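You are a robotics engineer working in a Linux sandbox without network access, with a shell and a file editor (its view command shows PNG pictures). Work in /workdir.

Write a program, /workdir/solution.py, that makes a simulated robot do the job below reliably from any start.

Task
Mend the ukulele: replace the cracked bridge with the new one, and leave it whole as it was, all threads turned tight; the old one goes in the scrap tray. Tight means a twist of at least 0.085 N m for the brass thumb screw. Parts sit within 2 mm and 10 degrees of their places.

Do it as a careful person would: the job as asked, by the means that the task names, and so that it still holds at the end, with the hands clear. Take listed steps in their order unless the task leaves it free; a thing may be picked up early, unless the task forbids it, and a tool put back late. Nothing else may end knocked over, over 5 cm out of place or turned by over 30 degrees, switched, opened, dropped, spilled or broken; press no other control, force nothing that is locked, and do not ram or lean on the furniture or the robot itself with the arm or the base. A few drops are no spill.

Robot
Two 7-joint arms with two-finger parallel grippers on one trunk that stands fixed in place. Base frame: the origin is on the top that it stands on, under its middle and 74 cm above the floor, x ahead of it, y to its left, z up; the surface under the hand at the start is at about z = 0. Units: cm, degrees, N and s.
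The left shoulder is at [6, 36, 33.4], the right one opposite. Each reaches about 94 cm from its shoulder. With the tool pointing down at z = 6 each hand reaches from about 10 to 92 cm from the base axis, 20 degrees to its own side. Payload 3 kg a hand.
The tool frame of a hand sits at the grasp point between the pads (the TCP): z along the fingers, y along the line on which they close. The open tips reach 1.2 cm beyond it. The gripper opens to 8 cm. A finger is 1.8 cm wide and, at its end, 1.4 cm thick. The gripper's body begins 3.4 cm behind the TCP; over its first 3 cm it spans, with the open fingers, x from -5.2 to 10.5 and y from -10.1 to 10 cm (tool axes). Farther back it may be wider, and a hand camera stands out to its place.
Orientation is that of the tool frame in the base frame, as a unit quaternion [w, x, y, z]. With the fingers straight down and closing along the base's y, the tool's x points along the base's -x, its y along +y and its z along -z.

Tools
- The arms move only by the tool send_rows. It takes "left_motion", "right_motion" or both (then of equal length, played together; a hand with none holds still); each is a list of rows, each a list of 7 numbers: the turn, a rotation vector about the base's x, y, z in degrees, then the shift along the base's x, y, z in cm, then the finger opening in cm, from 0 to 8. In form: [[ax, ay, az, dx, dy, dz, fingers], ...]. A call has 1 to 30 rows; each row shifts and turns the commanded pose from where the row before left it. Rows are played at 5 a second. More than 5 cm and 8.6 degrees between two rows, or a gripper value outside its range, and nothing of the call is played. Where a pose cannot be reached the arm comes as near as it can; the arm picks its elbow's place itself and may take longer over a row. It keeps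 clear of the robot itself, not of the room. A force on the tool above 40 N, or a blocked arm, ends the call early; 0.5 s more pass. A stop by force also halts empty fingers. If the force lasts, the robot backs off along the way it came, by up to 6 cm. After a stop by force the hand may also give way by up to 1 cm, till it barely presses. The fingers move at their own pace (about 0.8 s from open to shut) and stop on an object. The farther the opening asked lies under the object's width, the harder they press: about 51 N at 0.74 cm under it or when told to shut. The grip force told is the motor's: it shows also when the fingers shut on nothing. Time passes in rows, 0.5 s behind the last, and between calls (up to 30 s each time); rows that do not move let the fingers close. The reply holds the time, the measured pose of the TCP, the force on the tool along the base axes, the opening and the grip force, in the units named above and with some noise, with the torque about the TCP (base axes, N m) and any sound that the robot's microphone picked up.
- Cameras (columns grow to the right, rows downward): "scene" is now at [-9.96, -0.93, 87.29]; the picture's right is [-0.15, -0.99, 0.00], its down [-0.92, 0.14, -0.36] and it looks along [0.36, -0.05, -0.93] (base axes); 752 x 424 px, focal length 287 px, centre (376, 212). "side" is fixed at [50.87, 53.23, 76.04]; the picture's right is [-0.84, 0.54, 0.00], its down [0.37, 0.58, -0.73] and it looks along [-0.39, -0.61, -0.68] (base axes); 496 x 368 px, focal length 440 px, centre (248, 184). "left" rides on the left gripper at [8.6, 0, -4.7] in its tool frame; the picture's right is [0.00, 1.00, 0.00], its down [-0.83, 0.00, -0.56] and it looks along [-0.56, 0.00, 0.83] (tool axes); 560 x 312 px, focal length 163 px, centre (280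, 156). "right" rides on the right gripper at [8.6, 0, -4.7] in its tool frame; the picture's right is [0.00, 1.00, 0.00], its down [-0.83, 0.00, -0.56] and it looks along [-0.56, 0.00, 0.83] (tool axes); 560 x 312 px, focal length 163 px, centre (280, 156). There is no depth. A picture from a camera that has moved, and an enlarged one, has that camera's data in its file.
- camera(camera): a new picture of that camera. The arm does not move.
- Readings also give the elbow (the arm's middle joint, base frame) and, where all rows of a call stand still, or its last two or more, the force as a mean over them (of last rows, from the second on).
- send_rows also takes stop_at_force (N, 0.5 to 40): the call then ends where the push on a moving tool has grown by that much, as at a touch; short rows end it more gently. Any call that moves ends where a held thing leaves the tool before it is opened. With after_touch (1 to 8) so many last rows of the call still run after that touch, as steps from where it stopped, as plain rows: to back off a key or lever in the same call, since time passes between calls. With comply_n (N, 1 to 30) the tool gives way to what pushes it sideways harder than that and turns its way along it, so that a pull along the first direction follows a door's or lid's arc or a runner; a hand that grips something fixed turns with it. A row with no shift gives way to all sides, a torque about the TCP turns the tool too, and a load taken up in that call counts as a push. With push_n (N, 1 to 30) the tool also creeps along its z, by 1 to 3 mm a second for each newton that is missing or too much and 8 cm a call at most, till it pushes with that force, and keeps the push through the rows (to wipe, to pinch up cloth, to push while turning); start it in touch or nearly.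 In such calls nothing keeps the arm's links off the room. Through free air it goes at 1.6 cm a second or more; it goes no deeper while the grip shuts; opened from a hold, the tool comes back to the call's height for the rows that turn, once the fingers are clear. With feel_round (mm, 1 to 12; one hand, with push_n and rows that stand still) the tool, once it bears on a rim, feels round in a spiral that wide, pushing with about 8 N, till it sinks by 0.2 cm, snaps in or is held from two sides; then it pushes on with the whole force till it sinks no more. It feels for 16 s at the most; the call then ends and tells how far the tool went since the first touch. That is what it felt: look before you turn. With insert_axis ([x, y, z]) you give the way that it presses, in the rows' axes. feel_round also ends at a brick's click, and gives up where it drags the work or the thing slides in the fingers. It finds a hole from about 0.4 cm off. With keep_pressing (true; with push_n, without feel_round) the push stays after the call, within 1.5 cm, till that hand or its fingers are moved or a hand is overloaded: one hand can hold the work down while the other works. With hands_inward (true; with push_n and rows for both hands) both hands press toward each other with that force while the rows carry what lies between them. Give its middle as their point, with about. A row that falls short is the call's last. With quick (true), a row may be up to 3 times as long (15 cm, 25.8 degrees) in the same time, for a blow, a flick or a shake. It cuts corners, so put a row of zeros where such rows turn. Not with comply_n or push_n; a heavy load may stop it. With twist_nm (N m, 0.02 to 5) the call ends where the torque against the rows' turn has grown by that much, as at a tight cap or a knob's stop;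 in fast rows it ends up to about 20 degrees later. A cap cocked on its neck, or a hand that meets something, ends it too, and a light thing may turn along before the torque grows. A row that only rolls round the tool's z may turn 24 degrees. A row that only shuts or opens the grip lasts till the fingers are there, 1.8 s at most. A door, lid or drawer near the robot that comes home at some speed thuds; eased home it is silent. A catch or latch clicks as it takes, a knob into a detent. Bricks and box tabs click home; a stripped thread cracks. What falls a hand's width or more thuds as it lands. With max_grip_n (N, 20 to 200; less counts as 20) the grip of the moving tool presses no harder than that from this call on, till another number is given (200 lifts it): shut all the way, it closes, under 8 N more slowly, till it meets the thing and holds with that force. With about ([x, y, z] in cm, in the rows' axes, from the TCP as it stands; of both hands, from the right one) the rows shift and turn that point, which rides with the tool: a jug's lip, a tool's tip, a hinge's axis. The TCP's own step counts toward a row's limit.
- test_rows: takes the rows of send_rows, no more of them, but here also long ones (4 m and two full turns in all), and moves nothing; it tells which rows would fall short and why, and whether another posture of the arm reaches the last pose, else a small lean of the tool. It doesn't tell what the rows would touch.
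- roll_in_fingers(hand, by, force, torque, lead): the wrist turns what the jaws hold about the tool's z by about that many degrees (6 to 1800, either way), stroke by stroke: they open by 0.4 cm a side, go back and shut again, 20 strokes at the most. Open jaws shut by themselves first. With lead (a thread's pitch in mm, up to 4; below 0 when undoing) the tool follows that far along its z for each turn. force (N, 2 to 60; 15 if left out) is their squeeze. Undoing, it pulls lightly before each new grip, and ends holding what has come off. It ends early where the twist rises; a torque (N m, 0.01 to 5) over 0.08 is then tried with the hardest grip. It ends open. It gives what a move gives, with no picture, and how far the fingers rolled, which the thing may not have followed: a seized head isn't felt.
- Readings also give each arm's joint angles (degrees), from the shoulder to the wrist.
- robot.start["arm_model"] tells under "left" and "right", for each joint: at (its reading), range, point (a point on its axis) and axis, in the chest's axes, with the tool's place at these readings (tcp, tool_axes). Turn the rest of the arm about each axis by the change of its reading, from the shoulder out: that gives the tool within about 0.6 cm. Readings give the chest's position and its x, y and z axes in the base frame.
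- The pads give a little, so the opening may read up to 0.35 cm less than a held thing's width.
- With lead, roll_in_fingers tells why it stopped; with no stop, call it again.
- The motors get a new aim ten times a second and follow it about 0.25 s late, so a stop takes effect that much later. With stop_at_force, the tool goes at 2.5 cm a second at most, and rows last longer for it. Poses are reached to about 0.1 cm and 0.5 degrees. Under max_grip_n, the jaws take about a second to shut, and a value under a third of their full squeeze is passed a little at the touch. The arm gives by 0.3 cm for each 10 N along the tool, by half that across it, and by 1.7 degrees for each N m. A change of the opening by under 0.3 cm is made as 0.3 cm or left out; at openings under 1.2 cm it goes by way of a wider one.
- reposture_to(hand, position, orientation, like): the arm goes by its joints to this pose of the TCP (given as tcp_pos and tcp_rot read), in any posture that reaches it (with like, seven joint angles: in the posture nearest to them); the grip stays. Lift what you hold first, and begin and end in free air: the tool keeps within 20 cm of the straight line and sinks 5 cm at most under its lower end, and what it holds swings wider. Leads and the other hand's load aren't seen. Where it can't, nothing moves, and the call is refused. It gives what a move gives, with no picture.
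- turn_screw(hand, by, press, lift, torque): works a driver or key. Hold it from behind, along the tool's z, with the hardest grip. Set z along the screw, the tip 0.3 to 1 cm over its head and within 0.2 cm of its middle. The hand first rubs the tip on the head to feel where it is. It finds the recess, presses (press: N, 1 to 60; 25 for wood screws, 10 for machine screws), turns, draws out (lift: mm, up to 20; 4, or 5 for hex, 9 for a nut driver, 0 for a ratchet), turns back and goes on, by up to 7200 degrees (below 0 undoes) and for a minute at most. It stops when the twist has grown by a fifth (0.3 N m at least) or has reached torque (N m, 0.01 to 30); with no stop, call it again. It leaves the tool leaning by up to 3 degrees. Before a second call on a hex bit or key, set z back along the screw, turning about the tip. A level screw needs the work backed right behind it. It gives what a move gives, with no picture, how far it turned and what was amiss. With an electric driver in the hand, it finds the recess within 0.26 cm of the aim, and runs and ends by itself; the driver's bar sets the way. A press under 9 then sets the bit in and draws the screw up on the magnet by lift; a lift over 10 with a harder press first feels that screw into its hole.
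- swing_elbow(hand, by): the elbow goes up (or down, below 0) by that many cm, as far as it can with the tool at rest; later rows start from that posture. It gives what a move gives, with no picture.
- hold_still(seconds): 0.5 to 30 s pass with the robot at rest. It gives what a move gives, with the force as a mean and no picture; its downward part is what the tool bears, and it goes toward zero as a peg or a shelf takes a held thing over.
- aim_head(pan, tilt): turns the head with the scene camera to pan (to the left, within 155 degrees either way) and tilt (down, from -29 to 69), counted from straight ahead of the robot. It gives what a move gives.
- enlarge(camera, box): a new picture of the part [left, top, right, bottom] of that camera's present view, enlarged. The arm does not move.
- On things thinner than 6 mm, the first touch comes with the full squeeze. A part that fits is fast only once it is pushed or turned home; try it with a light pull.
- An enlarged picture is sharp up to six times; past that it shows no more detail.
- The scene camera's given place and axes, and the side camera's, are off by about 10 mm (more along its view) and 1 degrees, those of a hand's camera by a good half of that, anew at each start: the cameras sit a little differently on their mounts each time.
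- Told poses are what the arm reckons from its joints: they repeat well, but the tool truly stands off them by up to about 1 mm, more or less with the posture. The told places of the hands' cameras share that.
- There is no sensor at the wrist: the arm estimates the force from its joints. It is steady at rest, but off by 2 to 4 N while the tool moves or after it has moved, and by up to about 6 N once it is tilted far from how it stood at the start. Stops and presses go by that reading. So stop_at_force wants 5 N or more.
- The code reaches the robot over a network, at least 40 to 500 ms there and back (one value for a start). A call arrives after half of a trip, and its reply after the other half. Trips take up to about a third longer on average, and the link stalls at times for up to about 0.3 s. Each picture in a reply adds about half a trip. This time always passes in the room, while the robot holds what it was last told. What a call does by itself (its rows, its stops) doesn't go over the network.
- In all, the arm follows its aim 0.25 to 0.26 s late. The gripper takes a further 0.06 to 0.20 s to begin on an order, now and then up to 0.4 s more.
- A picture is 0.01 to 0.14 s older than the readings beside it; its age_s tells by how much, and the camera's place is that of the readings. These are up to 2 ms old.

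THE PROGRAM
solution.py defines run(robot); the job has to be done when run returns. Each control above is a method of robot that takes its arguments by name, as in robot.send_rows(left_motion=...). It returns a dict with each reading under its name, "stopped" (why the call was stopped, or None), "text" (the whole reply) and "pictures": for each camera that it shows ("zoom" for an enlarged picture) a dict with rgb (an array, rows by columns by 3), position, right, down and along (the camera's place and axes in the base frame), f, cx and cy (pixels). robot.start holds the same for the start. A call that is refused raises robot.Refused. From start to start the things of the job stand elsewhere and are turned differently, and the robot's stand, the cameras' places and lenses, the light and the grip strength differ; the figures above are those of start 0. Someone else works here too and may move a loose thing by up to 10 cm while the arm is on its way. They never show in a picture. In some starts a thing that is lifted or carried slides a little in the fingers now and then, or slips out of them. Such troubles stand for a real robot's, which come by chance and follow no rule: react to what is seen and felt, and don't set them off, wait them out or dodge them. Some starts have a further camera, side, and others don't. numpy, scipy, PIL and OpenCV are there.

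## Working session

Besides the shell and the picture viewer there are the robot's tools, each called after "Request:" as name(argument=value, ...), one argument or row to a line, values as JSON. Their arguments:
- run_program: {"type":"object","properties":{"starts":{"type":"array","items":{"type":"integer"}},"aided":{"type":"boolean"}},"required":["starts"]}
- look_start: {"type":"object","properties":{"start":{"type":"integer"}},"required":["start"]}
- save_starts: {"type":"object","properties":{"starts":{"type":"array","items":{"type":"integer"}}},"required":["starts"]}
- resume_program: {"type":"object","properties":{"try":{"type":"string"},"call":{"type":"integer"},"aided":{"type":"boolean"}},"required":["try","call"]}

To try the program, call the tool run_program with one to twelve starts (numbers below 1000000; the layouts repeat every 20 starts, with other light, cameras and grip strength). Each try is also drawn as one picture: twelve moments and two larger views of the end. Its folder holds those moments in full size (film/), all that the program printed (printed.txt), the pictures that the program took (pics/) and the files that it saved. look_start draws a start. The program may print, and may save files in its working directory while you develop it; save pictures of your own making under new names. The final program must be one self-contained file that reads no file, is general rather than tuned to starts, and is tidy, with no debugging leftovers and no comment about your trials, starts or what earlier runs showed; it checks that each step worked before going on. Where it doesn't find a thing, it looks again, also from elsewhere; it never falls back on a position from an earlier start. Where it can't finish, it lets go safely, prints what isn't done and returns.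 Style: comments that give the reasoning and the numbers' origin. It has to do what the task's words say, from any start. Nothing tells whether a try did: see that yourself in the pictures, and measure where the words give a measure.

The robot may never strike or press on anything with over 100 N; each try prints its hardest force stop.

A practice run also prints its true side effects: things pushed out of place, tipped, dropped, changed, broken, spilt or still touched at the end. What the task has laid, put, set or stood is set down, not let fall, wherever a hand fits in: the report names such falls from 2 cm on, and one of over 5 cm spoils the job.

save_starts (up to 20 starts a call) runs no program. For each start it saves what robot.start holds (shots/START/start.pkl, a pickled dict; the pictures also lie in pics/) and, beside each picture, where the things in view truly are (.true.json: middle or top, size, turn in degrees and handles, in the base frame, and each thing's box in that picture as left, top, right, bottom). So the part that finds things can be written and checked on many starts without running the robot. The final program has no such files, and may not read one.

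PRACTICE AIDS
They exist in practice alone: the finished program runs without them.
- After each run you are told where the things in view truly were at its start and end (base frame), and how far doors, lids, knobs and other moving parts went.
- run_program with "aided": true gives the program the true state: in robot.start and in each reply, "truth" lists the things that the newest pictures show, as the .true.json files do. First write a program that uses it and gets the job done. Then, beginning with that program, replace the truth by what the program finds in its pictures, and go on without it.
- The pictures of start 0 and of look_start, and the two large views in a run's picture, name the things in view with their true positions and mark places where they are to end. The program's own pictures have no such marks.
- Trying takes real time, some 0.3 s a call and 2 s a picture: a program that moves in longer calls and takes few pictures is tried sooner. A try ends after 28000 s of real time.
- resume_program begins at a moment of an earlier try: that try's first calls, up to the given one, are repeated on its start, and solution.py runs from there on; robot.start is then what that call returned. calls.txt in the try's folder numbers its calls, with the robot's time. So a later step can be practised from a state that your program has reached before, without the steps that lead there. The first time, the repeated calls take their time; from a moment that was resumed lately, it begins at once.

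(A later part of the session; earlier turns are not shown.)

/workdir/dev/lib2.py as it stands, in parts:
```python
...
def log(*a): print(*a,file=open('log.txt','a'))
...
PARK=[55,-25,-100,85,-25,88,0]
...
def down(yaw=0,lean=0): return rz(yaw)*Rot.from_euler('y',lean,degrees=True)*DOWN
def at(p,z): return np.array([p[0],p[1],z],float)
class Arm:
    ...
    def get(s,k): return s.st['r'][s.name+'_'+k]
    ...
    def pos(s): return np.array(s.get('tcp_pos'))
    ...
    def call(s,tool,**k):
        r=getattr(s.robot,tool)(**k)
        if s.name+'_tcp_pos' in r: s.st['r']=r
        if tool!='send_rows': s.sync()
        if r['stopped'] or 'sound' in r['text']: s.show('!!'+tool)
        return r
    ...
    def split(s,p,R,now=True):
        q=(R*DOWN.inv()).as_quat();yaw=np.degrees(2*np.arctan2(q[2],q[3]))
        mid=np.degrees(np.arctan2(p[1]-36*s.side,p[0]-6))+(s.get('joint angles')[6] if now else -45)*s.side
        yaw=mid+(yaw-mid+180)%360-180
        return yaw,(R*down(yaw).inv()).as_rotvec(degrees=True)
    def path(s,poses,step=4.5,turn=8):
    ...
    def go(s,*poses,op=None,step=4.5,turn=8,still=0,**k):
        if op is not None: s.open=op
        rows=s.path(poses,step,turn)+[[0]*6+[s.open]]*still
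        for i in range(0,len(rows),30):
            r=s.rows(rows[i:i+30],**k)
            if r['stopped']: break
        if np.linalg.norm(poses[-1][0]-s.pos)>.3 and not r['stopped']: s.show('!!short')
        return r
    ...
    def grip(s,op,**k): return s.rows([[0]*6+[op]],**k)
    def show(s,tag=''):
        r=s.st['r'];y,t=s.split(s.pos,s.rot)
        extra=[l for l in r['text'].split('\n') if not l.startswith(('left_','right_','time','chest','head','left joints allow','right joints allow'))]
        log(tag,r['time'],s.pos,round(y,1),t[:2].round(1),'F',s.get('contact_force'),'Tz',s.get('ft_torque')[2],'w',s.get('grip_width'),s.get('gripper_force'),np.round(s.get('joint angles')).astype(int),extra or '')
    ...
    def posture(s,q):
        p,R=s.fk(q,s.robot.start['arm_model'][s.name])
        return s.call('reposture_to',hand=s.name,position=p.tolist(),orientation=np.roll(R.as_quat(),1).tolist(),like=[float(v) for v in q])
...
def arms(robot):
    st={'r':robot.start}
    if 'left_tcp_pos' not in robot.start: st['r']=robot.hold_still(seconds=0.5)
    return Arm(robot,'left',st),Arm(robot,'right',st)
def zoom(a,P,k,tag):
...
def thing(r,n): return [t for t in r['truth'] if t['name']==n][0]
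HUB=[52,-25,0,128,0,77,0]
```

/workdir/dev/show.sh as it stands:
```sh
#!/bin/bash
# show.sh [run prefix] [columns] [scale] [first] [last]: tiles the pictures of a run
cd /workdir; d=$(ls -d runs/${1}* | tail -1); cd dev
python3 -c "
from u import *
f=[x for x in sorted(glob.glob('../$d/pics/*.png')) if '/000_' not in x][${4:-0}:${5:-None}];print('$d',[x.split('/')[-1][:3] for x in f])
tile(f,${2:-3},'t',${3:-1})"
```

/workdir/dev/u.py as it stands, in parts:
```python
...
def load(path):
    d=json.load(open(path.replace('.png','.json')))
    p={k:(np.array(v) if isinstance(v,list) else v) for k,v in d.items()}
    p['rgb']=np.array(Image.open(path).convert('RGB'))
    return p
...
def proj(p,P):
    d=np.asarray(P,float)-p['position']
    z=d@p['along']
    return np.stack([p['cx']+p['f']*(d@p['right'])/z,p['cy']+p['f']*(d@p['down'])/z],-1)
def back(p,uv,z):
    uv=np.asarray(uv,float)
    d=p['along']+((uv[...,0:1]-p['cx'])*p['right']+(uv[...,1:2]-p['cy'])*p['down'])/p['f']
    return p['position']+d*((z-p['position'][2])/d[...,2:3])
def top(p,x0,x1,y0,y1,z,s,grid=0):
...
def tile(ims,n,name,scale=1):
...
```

View /workdir/pics/t.png

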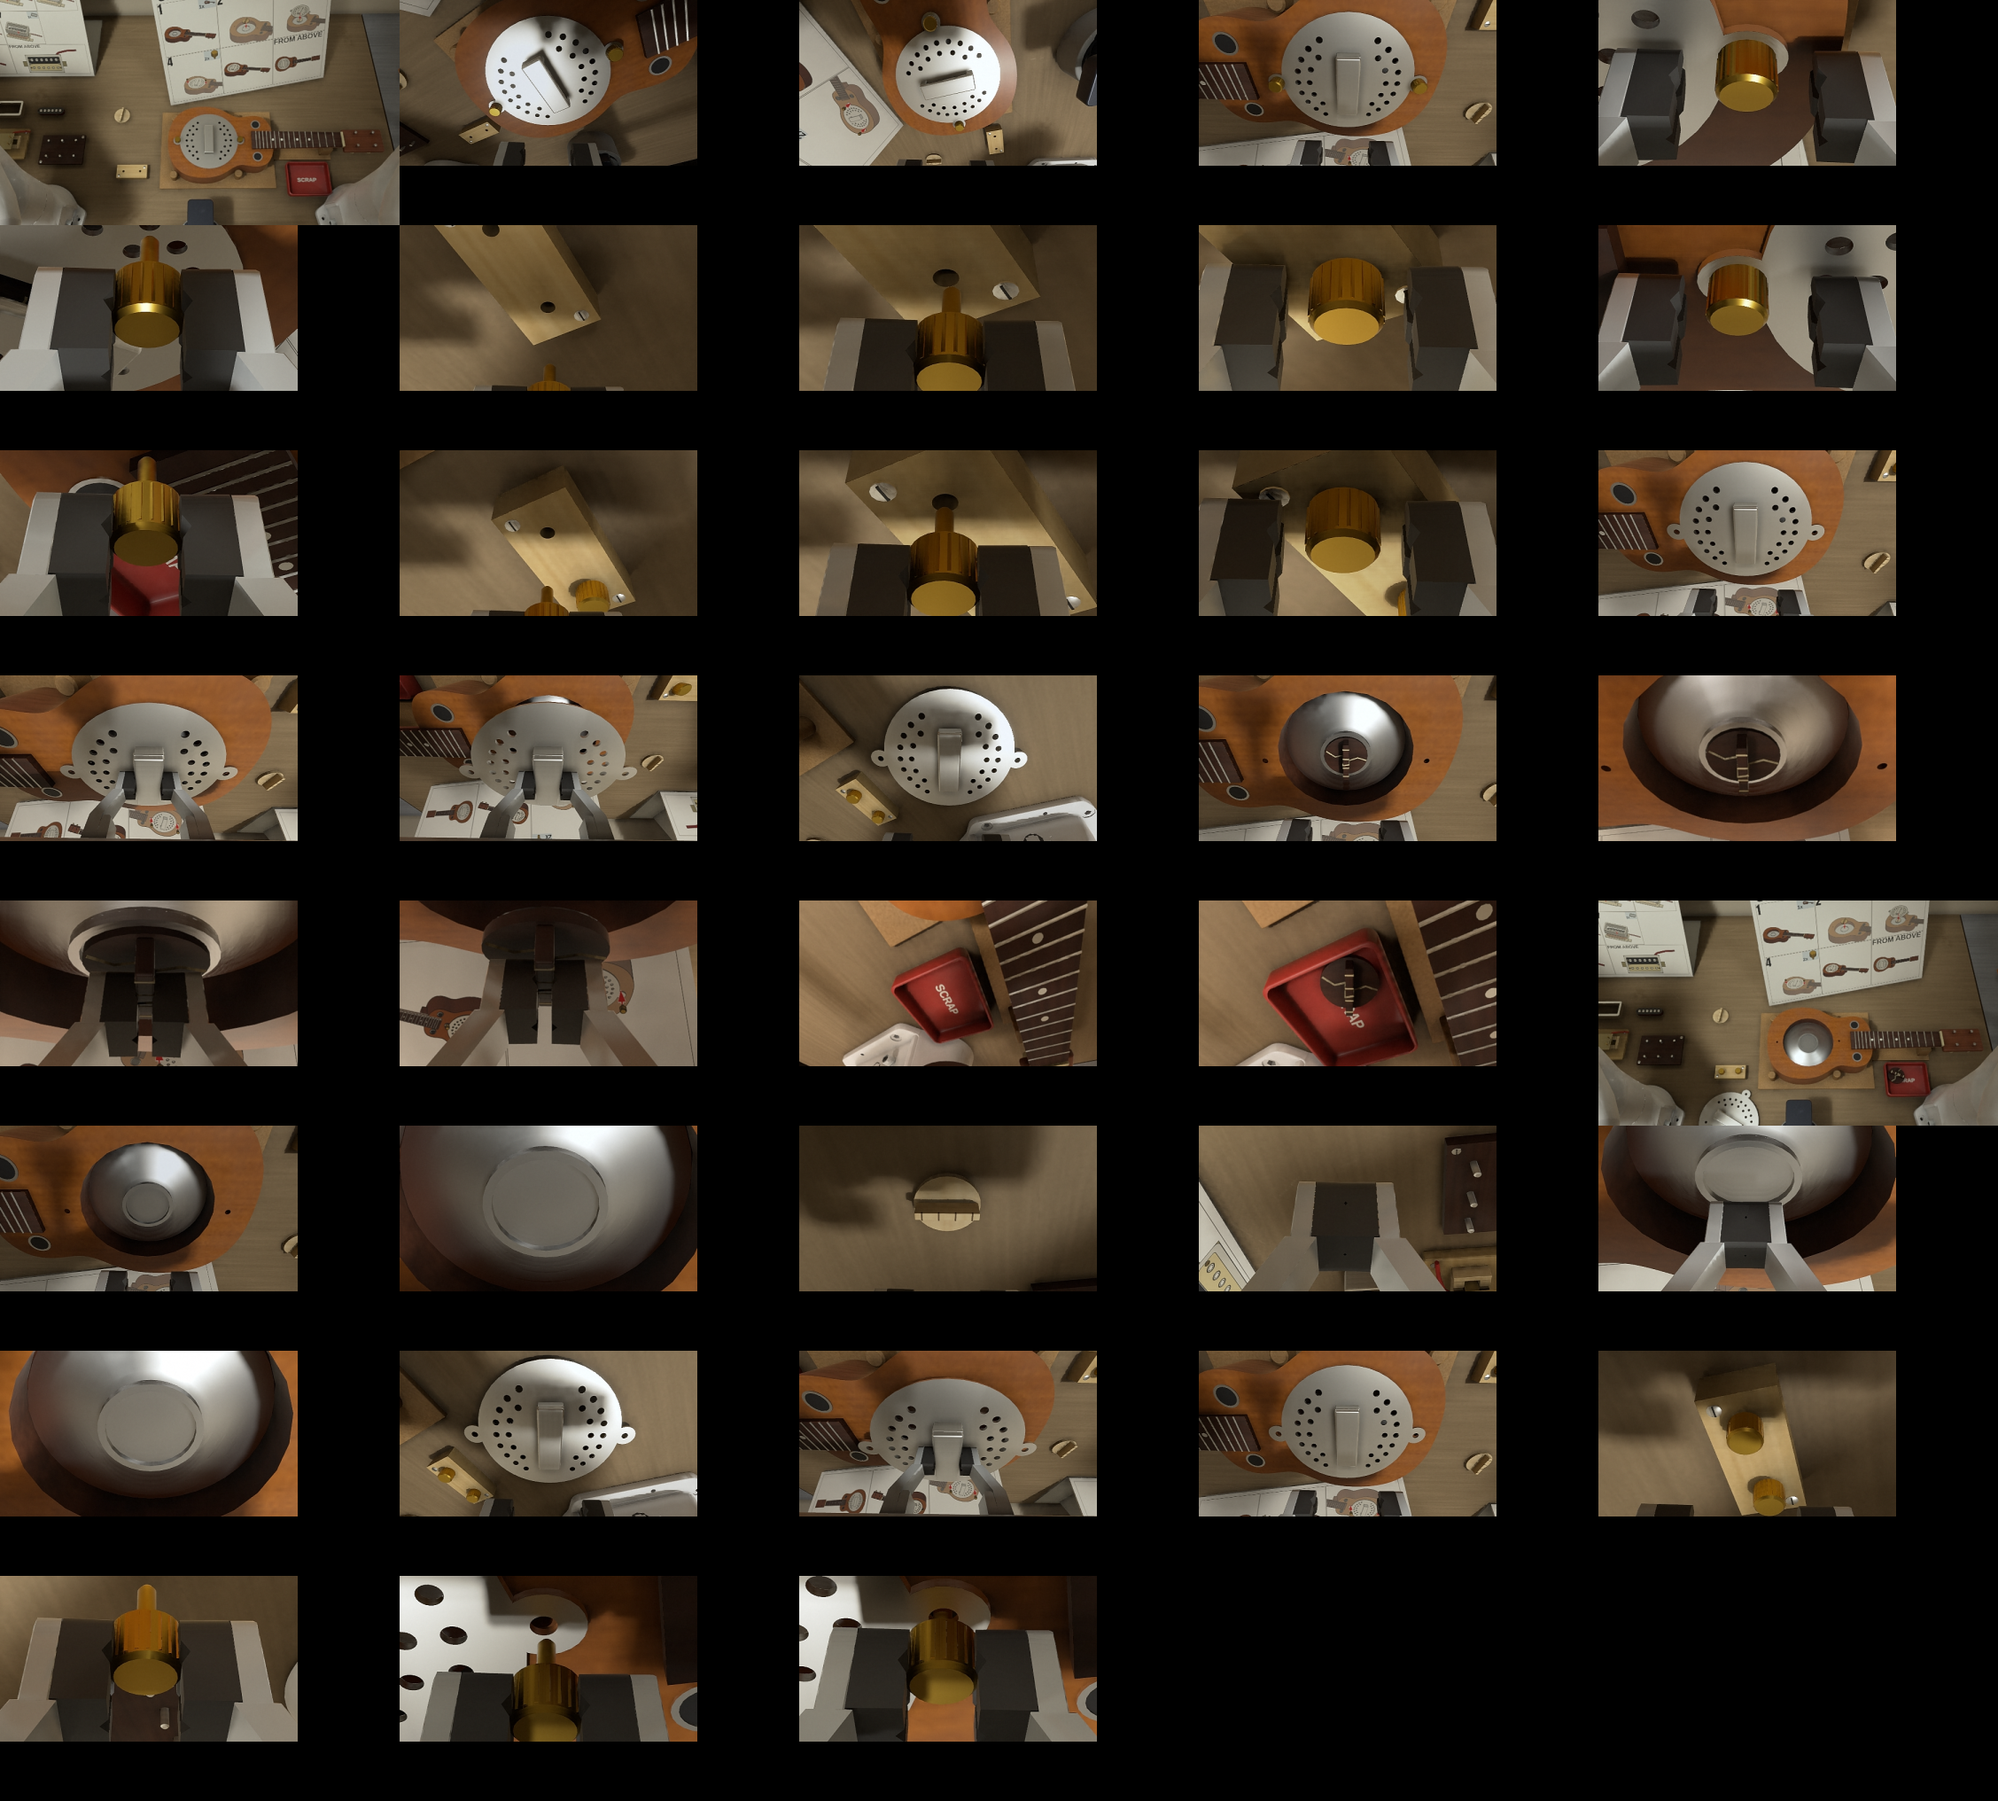

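```bash
cd /workdir
cat > dev/seq2.py <<'E'
def strokes(R,s,sign,n,z):
    for i in range(n):
        y0=90+72*sign
        rows=R.path([(at(s,z),down(y0))])
        assert len(rows)<3
        for k in range(2):
            rows+=[[0]*6+[0]]+[[0,0,-sign*23.9,0,0,-sign*.08*23.9/360,0]]*6+[[0]*6+[2.2]]+[[0,0,sign*23.9,0,0,0,2.2]]*6
        z-=sign*.08*287/360
        R.rows(rows,max_grip_n=25);R.show('strokes')
        if i%2==0: zoom(R,at(s,7),6,'x')
    return z
def run(robot):
    L,R=arms(robot)
    c=at(thing(robot.start,'cover plate')['centre'],0)
    for a in (L,R): a.go((at(a.pos,48),None),op=2.2)
    L.posture(PARK);R.posture(HUB)
    s=c+[0,-7.3,0]
    if c[0]>30:
        s=c+[0,7.3,0]
        R.go((at(s,11),down(90)));R.go((at(s,8.0),None),step=1,stop_at_force=6);R.show()
        R.call('roll_in_fingers',hand='right',by=-120,lead=-0.8,force=25);R.show('undo');zoom(R,at(s,7),6,'x')
        for t in (None,.05,.07,.085,.1,.12,.15,.2,.25,.3,.4):
            R.call('roll_in_fingers',hand='right',by=360,lead=0.8,**({'torque':t} if t else {}));R.show(f'tight {t}');zoom(R,at(s,7),6,'x')
        return
    R.go((at(s,11),down(18)));R.go((at(s,8.0),None),step=1,stop_at_force=6);R.show()
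    z=strokes(R,s,-1,9,8.0)
    R.go((at(s,z),down(90)));R.grip(0);R.go((at(s,z+1.5),None),step=.3);R.show('out');zoom(R,at(s,7),6,'x')
    R.go((at(s,7.8),None),step=.1,stop_at_force=6);R.grip(2.2);z=R.pos[2];zoom(R,at(s,7),6,'x')
    R.go((at(s,z),down(162)))
    if c[0]<25: z=strokes(R,s,1,7,z)
    for i in range(4):
        r=R.call('roll_in_fingers',hand='right',by=1800,lead=0.8,torque=.11);R.show('tight');zoom(R,at(s,7),6,'x')
        if r['stopped']: break
E
cat dev/lib2.py dev/seq2.py > solution.py
cd dev; cat > /tmp/a.py <<'E'
import sys; sys.path.insert(0,'/workdir/dev')
from u import *
from scipy.spatial.transform import Rotation as Rot
from scipy.optimize import least_squares
from scipy import ndimage as ni
np.set_printoptions(precision=3,suppress=True,linewidth=150)
def blobs(p,k=25,thr=.6):
    g=cv2.GaussianBlur(p['rgb'].astype(np.float32).mean(2),(0,0),.7)
    bg=cv2.morphologyEx(g,cv2.MORPH_CLOSE,cv2.getStructuringElement(cv2.MORPH_ELLIPSE,(k,k)))
    m=g/bg<thr
    lab,n=ni.label(m);out=[]
    for i in range(1,n+1):
        y,x=np.nonzero(lab==i)
        if len(x)<15: continue
        C=np.cov(x,y);a=4*np.pi*np.sqrt(max(np.linalg.det(C),0))
        if abs(len(x)/max(a,1e-6)-1)<.06: out.append((x.mean()+.5,y.mean()+.5))
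    return np.array(out)
def corr(p,v):
    A=np.array([p['right'],p['down'],p['along']]).T
    B=A@Rot.from_rotvec(v[3:6],degrees=True).as_matrix()
    return dict(p,position=p['position']+A@v[:3],right=B[:,0],down=B[:,1],along=B[:,2])
M=np.array([(r*np.sin(np.radians(a)),s*r*np.cos(np.radians(a))) for s in(1,-1) for r,A in((5.2,np.arange(-60,61,15)),(4,np.arange(-45,46,22.5))) for a in A])
def P(run,n): return pickle.load(open(f'/workdir/runs/{run}/{n}.pkl','rb'))
def calib(run,c):
    obs=[]
    for n in range(3):
        p=P(run,f'cal{n}');uv=blobs(p);q=back(p,uv,6.3)[:,:2]-c
        best=max(((np.exp(-np.linalg.norm(q[:,None]-M*s-[a,c],axis=2)**2/.05).sum(),a,c,s) for a in np.arange(-1.5,1.5,.1) for c in np.arange(-1.5,1.5,.1) for s in (.94,.97,1,1.03,1.06)))
        D=np.linalg.norm(q[:,None]-M*best[3]-best[1:3],axis=2);i,j=np.nonzero(D<.35);obs.append((p,uv[i],j))
    def res(v):
        X=Rot.from_euler('z',v[9],degrees=True).apply(np.c_[M,M[:,0]*0])+v[6:9]
        return np.concatenate([(proj(corr(p,v),X[j])-uv).ravel() for p,uv,j in obs])
    s=least_squares(res,np.r_[np.zeros(6),c,6.3,0],loss='soft_l1',f_scale=.5,bounds=([-9]*6+[-99,-99,6.299,-9],[9]*6+[99,99,6.301,9]));print(s.x,s.fun.std(),[len(o[1]) for o in obs]);return s.x
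if __name__=='__main__':
    run='010_start7';v=calib(run,[22,-2]);calib('010_start2',[32,-2]);calib('010_start3',[22,3])
    C=lambda n:corr(P(run,n),v)
    tile([top(C('well'),14,30,-13,7,6.1,38,1),top(C('plate0'),14,30,-13,7,6.6,38,1),top(C('ring'),18,26,-7,3,5.3,76,1),top(C('ring'),18,26,-7,3,5.0,76,1)],2,'t')
E
cp /tmp/a.py cal0.py; python3 cal0.py
```

```text
[ 0.107 -0.15  -0.44  -0.507 -0.336 -0.145 22.026 -1.913  6.301 -0.996] 0.10839124028798987 [28, 28, 28]
[ 1.072  0.189 -0.288 -0.204 -5.4    7.447 32.054 -1.984  6.301 -9.   ] 0.11981897906055247 [28, 28, 28]
[ 1.22   0.056 -0.559 -0.55  -4.769  7.181 21.979  2.934  6.299 -9.   ] 0.14680776575977764 [28, 28, 28]
```

Request:
run_program(
  starts=[5,9,1],
  aided=true,
)

```text
start 5: the program ran to its end; ended at 186 s after 41 calls; force stops 0; side effects: none; picture: runs/011_start5/film.png
truly, at the start (base frame, cm): new bridge middle [35.9, 13.6, 0.8], turned -12.0 degrees; cover plate middle [22.0, -2.0, 6.6], turned -90.0 degrees; brass thumb screw middle [22.0, 5.3, 6.2], turned -90.0 degrees; brass thumb screw middle [22.0, -9.3, 6.2], turned -90.0 degrees; cracked bridge middle [22.0, -2.0, 5.8], turned -90.0 degrees; scrap tray top [14.0, -25.5, 0.4], turned 90.0 degrees; resonator leaflet middle [45.0, -17.3, 13.3], turned -87.0 degrees; resonator ukulele middle [22.0, -17.7, 3.9], turned -90.0 degrees
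truly, at the end (base frame, cm): new bridge middle [35.9, 13.6, 0.8], turned -12.0 degrees; cover plate middle [22.0, -2.2, 6.6], turned -90.0 degrees; brass thumb screw middle [22.1, 5.2, 6.2], turned -90.0 degrees; brass thumb screw middle [22.0, -9.4, 6.2], turned -90.0 degrees; cracked bridge middle [22.0, -2.1, 5.8], turned -90.0 degrees; scrap tray top [14.0, -25.5, 0.4], turned 90.0 degrees; resonator ukulele middle [21.9, -17.8, 3.9], turned -90.0 degrees; scrap tray middle [14.0, -25.5, 1.1], turned -90.0 degrees; resonator leaflet middle [45.0, -17.3, 13.3], turned -87.0 degrees; polish bottle middle [27.5, -53.5, 4.1], turned -90.0 degrees

start 9: the program ran to its end; ended at 366 s after 36 calls; force stops 0; side effects: none; picture: runs/011_start9/film.png
truly, at the start (base frame, cm): new bridge middle [29.3, 23.1, 0.8], turned -155.0 degrees; cover plate middle [27.0, -2.0, 6.6], turned -90.0 degrees; brass thumb screw middle [27.0, 5.3, 6.2], turned -90.0 degrees; brass thumb screw middle [27.0, -9.3, 6.2], turned -90.0 degrees; scrap tray top [19.0, -25.5, 0.4], turned 90.0 degrees; resonator leaflet middle [54.8, 0.1, 13.3], turned -83.0 degrees
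truly, at the end (base frame, cm): new bridge middle [29.3, 23.1, 0.8], turned -155.0 degrees; cover plate middle [27.0, -2.1, 6.6], turned -90.0 degrees; brass thumb screw middle [27.0, 5.2, 6.2], turned -90.0 degrees; brass thumb screw middle [26.9, -9.4, 6.2], turned -96.0 degrees; cracked bridge middle [27.0, -2.1, 5.8], turned -90.0 degrees; scrap tray top [19.0, -25.5, 0.4], turned 90.0 degrees; resonator ukulele middle [26.9, -17.8, 3.9], turned -90.0 degrees; scrap tray middle [19.0, -25.5, 1.1], turned -90.0 degrees; resonator leaflet middle [54.8, 0.1, 13.3], turned -83.0 degrees; polish bottle middle [32.5, -53.5, 4.1], turned -90.0 degrees

start 1: the program ran to its end; ended at 350 s after 30 calls; force stops 0; side effects: none; picture: runs/011_start1/film.png
truly, at the start (base frame, cm): new bridge middle [42.0, 22.9, 0.8], turned -127.0 degrees; cover plate middle [32.0, -2.0, 6.6], turned -90.0 degrees; brass thumb screw middle [32.0, 5.3, 6.2], turned -90.0 degrees; brass thumb screw middle [32.0, -9.3, 6.2], turned -90.0 degrees; cracked bridge middle [32.0, -2.0, 5.8], turned -90.0 degrees; scrap tray top [24.0, -25.5, 0.4], turned 90.0 degrees; resonator leaflet middle [60.8, -18.1, 13.3], turned -88.0 degrees; polish bottle middle [37.5, -53.5, 4.1], turned -90.0 degrees; resonator ukulele middle [32.0, -17.7, 3.9], turned -90.0 degrees; black screw coil middle [42.5, 39.0, 0.6], turned -90.0 degrees; duster middle [53.9, -64.2, 2.5], its own corners [[55.2, -54.6, 0.1], [50.9, -63.3, 0.1], [53.8, -70.8, 0.1], [52.8, -60.4, 4.2]], 16% lying open; oil vial middle [31.0, -54.5, 3.0], turned -90.0 degrees; pickup leaflet middle [62.9, 50.0, 13.3], turned -90.0 degrees; scrap tray middle [24.0, -25.5, 1.1], turned -90.0 degrees
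truly, at the end (base frame, cm): new bridge middle [42.0, 22.9, 0.8], turned -127.0 degrees; cover plate middle [31.9, -2.0, 6.6], turned -90.0 degrees; brass thumb screw middle [31.9, 5.3, 6.2], turned -128.0 degrees; brass thumb screw middle [31.9, -9.3, 6.2], turned -90.0 degrees; cracked bridge middle [31.9, -2.0, 5.8], turned -90.0 degrees; scrap tray top [24.0, -25.5, 0.4], turned 90.0 degrees; resonator ukulele middle [32.0, -17.7, 3.9], turned -90.0 degrees; pole slug middle [30.0, 31.1, 1.0], turned -90.0 degrees; pole slug middle [34.0, 31.1, 1.0], turned -90.0 degrees; pole slug middle [34.0, 34.5, 1.0], turned -90.0 degrees; scrap tray middle [24.0, -25.5, 1.1], turned -90.0 degrees; black screw coil middle [42.5, 39.0, 0.6], turned -90.0 degrees; resonator leaflet middle [60.8, -18.1, 13.3], turned -88.0 degrees; pickup base plate middle [34.0, 48.7, 2.4], turned -90.0 degrees
```

```bash
cd /workdir; for s in 5 9 1; do echo == $s; grep -v '!!roll' runs/011_start$s/log.txt | cut -c1-330 | sed 's/\[[ 0-9-]\{20,\}\]//' | (if [ $s = 9 ]; then tail -14; else cat; fi); done
```

```text
== 5
 13.1 [22.06 -9.28  7.97] 18.1 [ 0.  -0.1] F [-0.7, -1.2, 0.0] Tz 0.2 w 2.23 0.0  
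strokes 21.5 [22.1  -9.28  8.1 ] 17.5 [-0.   0.1] F [-0.4, -1.5, -3.4] Tz -0.05 w 2.24 0.0  
   pic x [('brass', [22.0, -9.3, 6.3], -163.0, 0)]
strokes 30.4 [22.1  -9.35  8.15] 17.9 [0.1 0.1] F [1.8, -0.7, -1.0] Tz 0.05 w 2.26 0.2  
strokes 38.8 [22.04 -9.33  8.27] 17.6 [ 0.  -0.2] F [1.0, 0.5, -0.5] Tz 0.05 w 2.26 0.1  
   pic x [('brass', [22.0, -9.3, 6.4], 44.0, 0)]
strokes 47.3 [22.08 -9.32  8.46] 17.4 [-0.1 -0.4] F [0.1, -1.3, 0.4] Tz -0.07 w 2.26 0.0  
strokes 55.5 [22.04 -9.31  8.57] 17.6 [-0.3 -0.1] F [-0.7, -0.4, -0.2] Tz 0.14 w 2.26 0.1  
   pic x [('brass', [22.0, -9.3, 6.6], -113.0, 0)]
strokes 64.3 [22.05 -9.3   8.7 ] 18.1 [-0.   0.1] F [-0.2, 0.3, -0.3] Tz 0.02 w 2.26 0.0  
strokes 72.7 [22.05 -9.33  8.78] 17.6 [ 0.  -0.2] F [-0.8, 0.3, -0.5] Tz -0.11 w 2.26 0.1  
   pic x [('brass', [22.0, -9.3, 6.7], 79.0, 0)]
strokes 81.2 [22.07 -9.34  8.96] 17.4 [ 0.  -0.2] F [-0.4, -1.1, -0.2] Tz 0.05 w 2.26 0.1  
strokes 89.8 [21.98 -9.27  8.64] 18.1 [0.1 0.2] F [0.3, -1.0, -0.7] Tz 0.09 w 2.26 0.0  
   pic x [('brass', [22.0, -9.3, 6.7], -76.0, 0)]
out 95.2 [21.99 -9.24 10.02] 90.8 [-0.2  0.1] F [0.2, 0.2, -1.5] Tz -0.26 w 1.25 23.1  
   pic x [('brass', [22.0, -9.3, 8.2], -76.0, 0)]
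!!send_rows 99.2 [21.96 -9.28  8.56] 90.8 [-0.2  0.1] F [-0.9, -0.4, 0.3] Tz -0.01 w 1.25 22.8  ["stopped in row 16 (right hand): the force on the tool changed by as much as was asked; the commanded pose now lies on the row's line, as far along as the tool got"]
   pic x [('brass', [21.9, -9.3, 6.7], -76.0, 0)]
strokes 111.0 [21.99 -9.28  8.4 ] 162.5 [0.  0.1] F [0.2, 0.8, -1.0] Tz -0.01 w 2.26 0.0  
   pic x [('brass', [21.9, -9.3, 6.7], 4.0, 0)]
strokes 119.3 [21.97 -9.24  8.36] 162.3 [0.1 0.1] F [0.1, -1.0, -0.4] Tz -0.02 w 2.26 0.0  
strokes 127.7 [21.98 -9.26  8.15] 162.3 [-0.1  0.1] F [0.2, -1.6, -0.9] Tz 0.09 w 2.26 0.2  
   pic x [('brass', [22.0, -9.3, 6.5], 158.0, 0)]
strokes 136.4 [22.   -9.25  8.08] 162.3 [0.1 0.2] F [-0.5, -0.3, -1.8] Tz -0.1 w 2.27 0.1  
strokes 144.8 [22.06 -9.22  7.98] 162.2 [0.1 0.2] F [-0.7, 0.4, -0.9] Tz -0.01 w 2.26 0.0  
   pic x [('brass', [21.9, -9.3, 6.4], -50.0, 0)]
strokes 153.3 [22.   -9.21  7.85] 162.3 [0.1 0.2] F [0.1, 0.4, -1.5] Tz -0.11 w 2.18 0.1  
strokes 161.5 [22.01 -9.27  7.7 ] 162.3 [-0.1  0.2] F [-0.8, 1.5, -1.3] Tz -0.01 w 2.18 0.0  
   pic x [('brass', [21.9, -9.3, 6.3], 119.0, 0)]
tight 185.7 [21.97 -9.38  7.63] 133.6 [ 0.1 -0. ] F [-0.9, 1.2, -1.0] Tz -0.09 w 2.18 0.0  ['fingers rolled: 204.0', 'strokes: 4', 'stopped: the twist at the wrist rose to the torque asked for']
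   pic x [('brass', [22.0, -9.4, 6.2], -90.0, 0)]
== 9
strokes 89.9 [26.95 -9.31  8.79] 17.8 [-0.3 -0.2] F [1.3, 1.0, 0.4] Tz 0.11 w 2.24 0.2  
   pic x [('brass', [27.0, -9.3, 6.7], -83.0, 0)]
out 95.8 [27.   -9.31 10.27] 90.2 [-0.2 -0. ] F [1.0, 0.9, -0.9] Tz 0.03 w 1.25 25.0  
   pic x [('brass', [27.0, -9.3, 8.2], -75.0, 0)]
!!send_rows 100.5 [27.   -9.3   8.73] 90.2 [-0.1 -0.1] F [-0.1, 0.2, 0.9] Tz 0.16 w 1.25 24.3  ["stopped in row 19 (right hand): the force on the tool changed by as much as was asked; the commanded pose now lies on the row's line, as far along as the tool got"]
   pic x [('brass', [27.0, -9.3, 6.7], -75.0, 0)]
tight 168.2 [26.95 -9.33  8.38] -48.8 [-0.3 -0.1] F [0.8, 0.4, 0.2] Tz 0.19 w 2.16 0.1  ['fingers rolled: 1110.0', 'strokes: 7']
   pic x [('brass', [27.0, -9.3, 6.5], -94.0, 0)]
tight 238.1 [26.89 -9.33  8.12] -39.0 [-0.9  0.5] F [1.2, 0.8, 1.1] Tz 0.07 w 2.17 0.1  ['fingers rolled: 1070.0', 'strokes: 7']
   pic x [('brass', [26.9, -9.4, 6.2], -81.0, 0)]
tight 302.7 [26.97 -9.38  8.11] 162.8 [-1.1  0.1] F [-0.3, 1.1, 1.3] Tz 0.09 w 2.16 0.0  ['fingers rolled: 459.0', 'strokes: 8']
   pic x [('brass', [26.9, -9.4, 6.2], -92.0, 0)]
tight 365.2 [26.9  -9.43  8.19] 70.3 [-1.6  0.7] F [-0.2, 1.0, -0.1] Tz 0.1 w 2.17 0.1  ['fingers rolled: 454.0', 'strokes: 9']
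   pic x [('brass', [26.9, -9.4, 6.2], -96.0, 0)]
== 1
 15.2 [31.94  5.28  7.97] 90.0 [0.2 0.1] F [0.7, 0.3, 1.3] Tz -0.06 w 2.16 0.0  
undo 25.6 [31.9   5.31  7.96] 210.3 [0.2 0.2] F [-0.1, -0.5, 1.0] Tz -0.02 w 2.17 0.0  ['fingers rolled: -120.0', 'strokes: 2']
   pic x [('brass', [31.9, 5.3, 6.3], 30.0, 0)]
tight None 50.3 [31.9   5.34  7.87] 1.0 [ 0.  -0.1] F [1.1, 0.5, 0.6] Tz 0.07 w 2.21 0.0  ['fingers rolled: 160.0', 'strokes: 4', 'stopped: it turns too hard, or the strokes slip, at about 0.24 N m']
   pic x [('brass', [31.9, 5.3, 6.2], -123.0, 0)]
tight 0.05 62.0 [31.9   5.34  7.86] 0.3 [-0.1 -0.1] F [-0.2, -0.2, -0.5] Tz -0.06 w 2.17 0.1  ['fingers rolled: 0.0', 'strokes: 2', 'stopped: the twist at the wrist rose to the torque asked for']
   pic x [('brass', [31.9, 5.4, 6.2], -122.0, 0)]
tight 0.07 92.1 [31.86  5.33  7.87] 123.9 [0.1 0.1] F [0.4, 0.6, -0.3] Tz 0.07 w 2.15 0.0  ['fingers rolled: 58.0', 'strokes: 4', 'stopped: the twist at the wrist rose to the torque asked for']
   pic x [('brass', [31.9, 5.4, 6.2], -123.0, 0)]
tight 0.085 131.5 [31.89  5.3   7.86] -53.7 [0.1 0.1] F [-0.1, -0.7, -0.4] Tz 0.02 w 2.06 0.0  ['fingers rolled: 360.0', 'strokes: 6']
   pic x [('brass', [31.9, 5.4, 6.2], -124.0, 0)]
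tight 0.1 162.6 [31.85  5.32  7.86] 65.7 [ 0.4 -0.2] F [0.5, -0.7, -0.5] Tz -0.01 w 2.16 0.1  ['fingers rolled: 62.0', 'strokes: 4', 'stopped: the twist at the wrist rose to the torque asked for']
   pic x [('brass', [31.9, 5.4, 6.2], -124.0, 0)]
tight 0.12 186.8 [31.86  5.34  7.87] 3.2 [-0.   0.1] F [0.8, -0.3, 0.9] Tz 0.08 w 2.11 0.1  ['fingers rolled: 63.0', 'strokes: 4', 'stopped: the twist at the wrist rose to the torque asked for']
   pic x [('brass', [31.9, 5.4, 6.2], -125.0, 0)]
tight 0.15 227.9 [31.86  5.33  7.87] 13.2 [ 0.1 -0.1] F [0.8, 0.2, 0.2] Tz 0.15 w 2.06 0.0  ['fingers rolled: 360.0', 'strokes: 5']
   pic x [('brass', [31.9, 5.4, 6.2], -126.0, 0)]
tight 0.2 259.8 [31.9   5.33  7.87] 13.1 [-0.   0.1] F [-0.1, 1.0, -0.1] Tz 0.08 w 2.16 0.1  ['fingers rolled: 360.0', 'strokes: 4']
   pic x [('brass', [31.9, 5.3, 6.2], -127.0, 0)]
tight 0.25 291.6 [31.86  5.34  7.89] 12.6 [-0.   0.3] F [0.0, -1.0, -0.2] Tz -0.01 w 2.16 0.1  ['fingers rolled: 360.0', 'strokes: 4']
   pic x [('brass', [31.9, 5.3, 6.2], -127.0, 0)]
tight 0.3 320.8 [31.94  5.31  7.9 ] 12.3 [-0.   0.2] F [0.2, 0.4, 0.8] Tz 0.07 w 2.16 0.1  ['fingers rolled: 360.0', 'strokes: 4']
   pic x [('brass', [31.9, 5.3, 6.2], -127.0, 0)]
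tight 0.4 349.8 [31.92  5.31  7.88] 12.4 [-0.5  0.1] F [-0.9, -0.5, 0.6] Tz 0.05 w 2.16 0.0  ['fingers rolled: 360.0', 'strokes: 4']
   pic x [('brass', [31.9, 5.3, 6.2], -128.0, 0)]
```

View /workdir/pics/t.png

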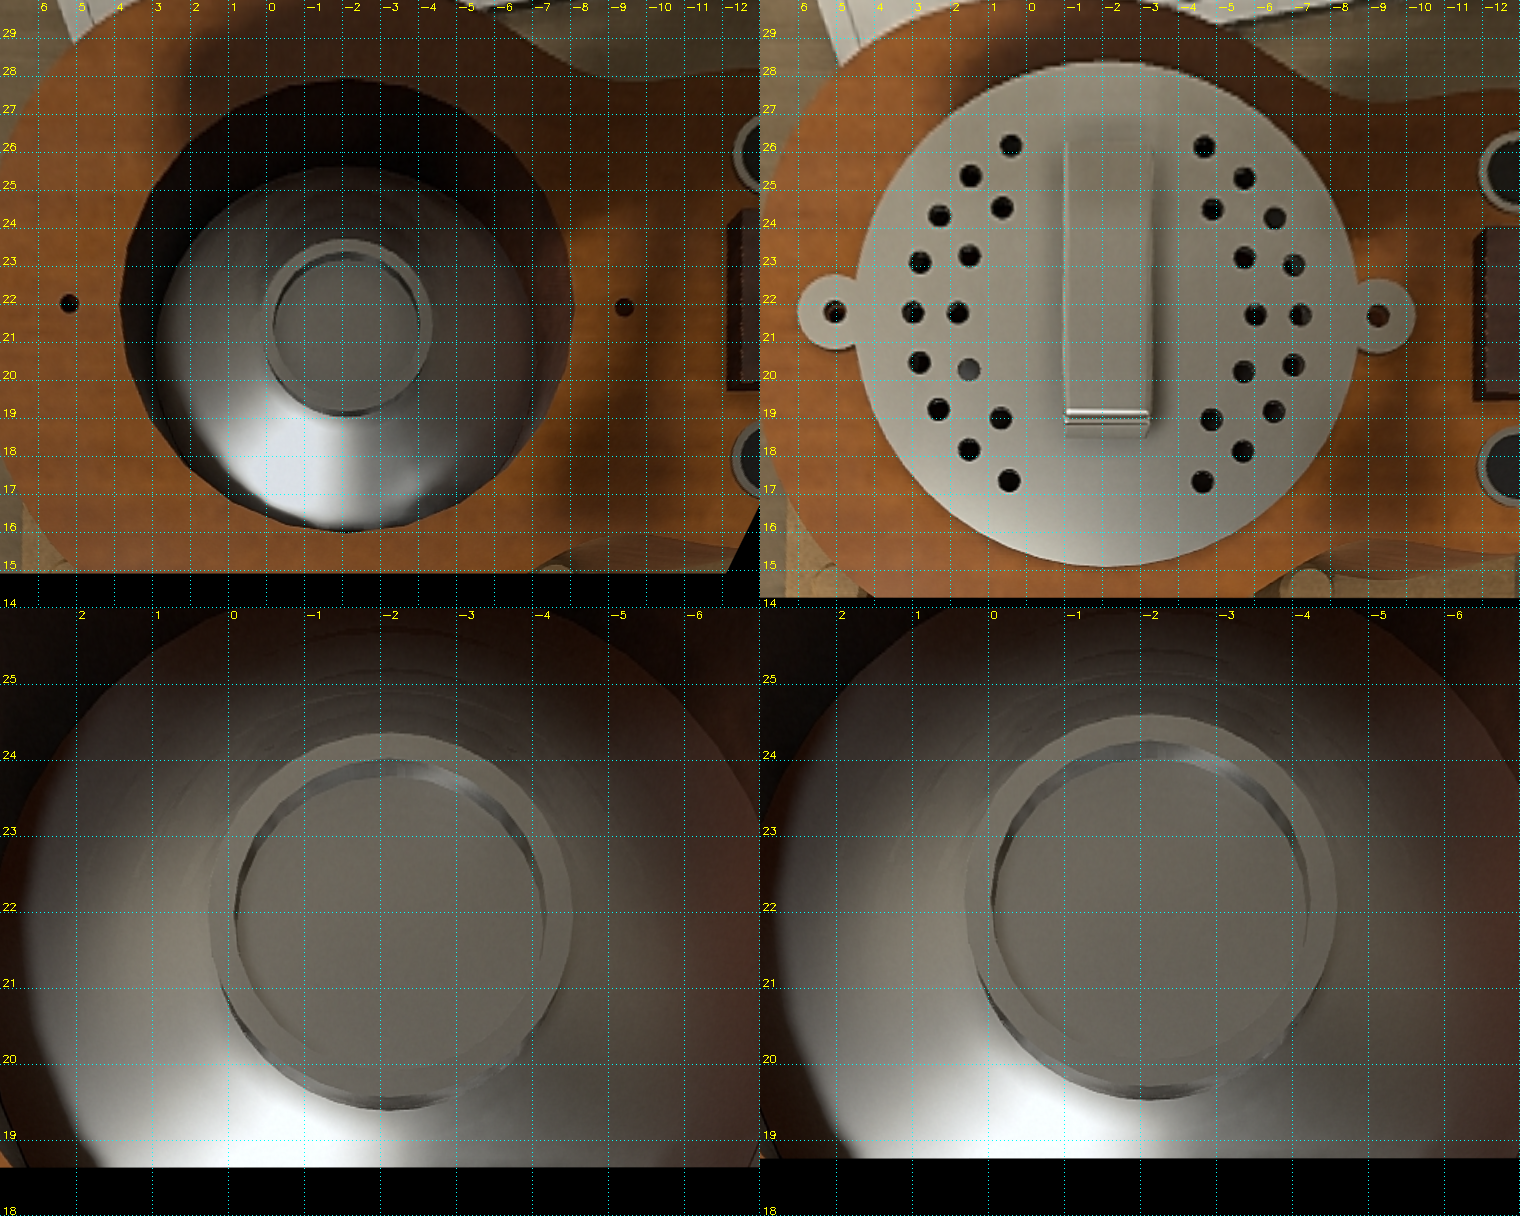

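```bash
cd /workdir
cat > dev/seq2.py <<'E'
def run(robot):
    L,R=arms(robot)
    c=at(thing(robot.start,'cover plate')['centre'],0)
    for a in (L,R): a.go((at(a.pos,48),None),op=2.2)
    L.posture(PARK);R.posture(HUB)
    s=c+[0,-7.3,0]
    g={22:20,27:30,32:200}[int(c[0])]
    R.go((at(s,11),down(60)));R.go((at(s,7.7),None),step=1,stop_at_force=6);R.show()
    R.grip(0,max_grip_n=g);R.rows([[0,0,15,0,0,0,0]]*4);R.show('undone');zoom(R,at(s,7),6,'x')
    for i,d in enumerate([15,15,15,10]+[5]*13):
        r=R.rows([[0,0,-d,0,0,0,0]]+[[0]*7]*10);a=R.get('ft_torque')[2]
        if i==0: log(r['text'])
        b=[R.call('hold_still',seconds=2)['right_ft_torque'][2] for k in range(2)]
        if i==0: log(R.st['r']['text'])
        t=[t for t in robot.camera(camera='right')['truth'] if 'thumb' in t['name'] and t['centre'][1]<c[1]][0]
        log(round(R.split(R.pos,R.rot)[0],1),t['yaw'],a,b,R.pos[2],R.get('contact_force')[2],R.get('gripper_force'),'sound' in r['text'])
    R.grip(2.2);R.show();zoom(R,at(s,7),6,'x');R.call('hold_still',seconds=20);zoom(R,at(s,7),6,'x')
E
cat dev/lib2.py dev/seq2.py > solution.py
```

```text
(no output)
```

Request:
run_program(
  starts=[5,9,16],
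  aided=true,
)

```text
start 5: the program ran to its end; ended at 177 s after 81 calls; force stops 0; side effects: none; picture: runs/012_start5/film.png
truly, at the start (base frame, cm): new bridge middle [35.9, 13.6, 0.8], turned -12.0 degrees; cover plate middle [22.0, -2.0, 6.6], turned -90.0 degrees; brass thumb screw middle [22.0, 5.3, 6.2], turned -90.0 degrees; brass thumb screw middle [22.0, -9.3, 6.2], turned -90.0 degrees; cracked bridge middle [22.0, -2.0, 5.8], turned -90.0 degrees; scrap tray top [14.0, -25.5, 0.4], turned 90.0 degrees; resonator leaflet middle [45.0, -17.3, 13.3], turned -87.0 degrees; resonator ukulele middle [22.0, -17.7, 3.9], turned -90.0 degrees
truly, at the end (base frame, cm): new bridge middle [35.9, 13.6, 0.8], turned -12.0 degrees; cover plate middle [22.0, -2.0, 6.6], turned -90.0 degrees; brass thumb screw middle [22.0, 5.3, 6.2], turned -90.0 degrees; brass thumb screw middle [22.0, -9.3, 6.2], turned -108.0 degrees; cracked bridge middle [22.0, -2.0, 5.8], turned -90.0 degrees; scrap tray top [14.0, -25.5, 0.4], turned 90.0 degrees; resonator ukulele middle [22.0, -17.7, 3.9], turned -90.0 degrees; scrap tray middle [14.0, -25.5, 1.1], turned -90.0 degrees; resonator leaflet middle [45.0, -17.3, 13.3], turned -87.0 degrees; polish bottle middle [27.5, -53.5, 4.1], turned -90.0 degrees

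start 9: the program ran to its end; ended at 182 s after 81 calls; force stops 0; side effects: none; picture: runs/012_start9/film.png
truly, at the start (base frame, cm): new bridge middle [29.3, 23.1, 0.8], turned -155.0 degrees; cover plate middle [27.0, -2.0, 6.6], turned -90.0 degrees; brass thumb screw middle [27.0, 5.3, 6.2], turned -90.0 degrees; brass thumb screw middle [27.0, -9.3, 6.2], turned -90.0 degrees; scrap tray top [19.0, -25.5, 0.4], turned 90.0 degrees; resonator leaflet middle [54.8, 0.1, 13.3], turned -83.0 degrees
truly, at the end (base frame, cm): new bridge middle [29.3, 23.1, 0.8], turned -155.0 degrees; cover plate middle [27.0, -2.0, 6.6], turned -90.0 degrees; brass thumb screw middle [27.0, 5.3, 6.2], turned -90.0 degrees; brass thumb screw middle [27.0, -9.3, 6.2], turned -109.0 degrees; cracked bridge middle [27.0, -2.0, 5.8], turned -90.0 degrees; scrap tray top [19.0, -25.5, 0.4], turned 90.0 degrees; resonator ukulele middle [27.0, -17.7, 3.9], turned -90.0 degrees; scrap tray middle [19.0, -25.5, 1.1], turned -90.0 degrees; resonator leaflet middle [54.8, 0.1, 13.3], turned -83.0 degrees; polish bottle middle [32.5, -53.5, 4.1], turned -90.0 degrees

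start 16: the program ran to its end; ended at 175 s after 81 calls; force stops 0; side effects: none; picture: runs/012_start16/film.png
truly, at the start (base frame, cm): new bridge middle [44.3, 22.3, 0.8], turned -37.0 degrees; cover plate middle [32.0, -2.0, 6.6], turned -90.0 degrees; brass thumb screw middle [32.0, 5.3, 6.2], turned -90.0 degrees; brass thumb screw middle [32.0, -9.3, 6.2], turned -90.0 degrees; cracked bridge middle [32.0, -2.0, 5.8], turned -90.0 degrees; scrap tray top [24.0, -25.5, 0.4], turned 90.0 degrees; resonator leaflet middle [56.1, -4.5, 13.3], turned -96.0 degrees; polish bottle middle [37.5, -53.5, 4.1], turned -90.0 degrees; pickup leaflet middle [62.9, 50.0, 13.3], turned -90.0 degrees; oil vial middle [31.0, -54.5, 3.0], turned -90.0 degrees; duster middle [53.9, -64.2, 2.5], its own corners [[55.2, -54.6, 0.1], [50.9, -63.3, 0.1], [53.8, -70.8, 0.1], [52.8, -60.4, 4.2]], 16% lying open; scrap tray middle [24.0, -25.5, 1.1], turned -90.0 degrees
truly, at the end (base frame, cm): new bridge middle [44.3, 22.3, 0.8], turned -37.0 degrees; cover plate middle [32.0, -2.1, 6.6], turned -90.0 degrees; brass thumb screw middle [32.0, 5.3, 6.2], turned -90.0 degrees; brass thumb screw middle [32.1, -9.3, 6.2], turned -122.0 degrees; cracked bridge middle [32.1, -2.1, 5.8], turned -90.0 degrees; scrap tray top [24.0, -25.5, 0.4], turned 90.0 degrees; resonator ukulele middle [32.1, -17.7, 3.9], turned -90.0 degrees; scrap tray middle [24.0, -25.5, 1.1], turned -90.0 degrees; resonator leaflet middle [56.1, -4.5, 13.3], turned -96.0 degrees; polish bottle middle [37.5, -53.5, 4.1], turned -90.0 degrees
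```

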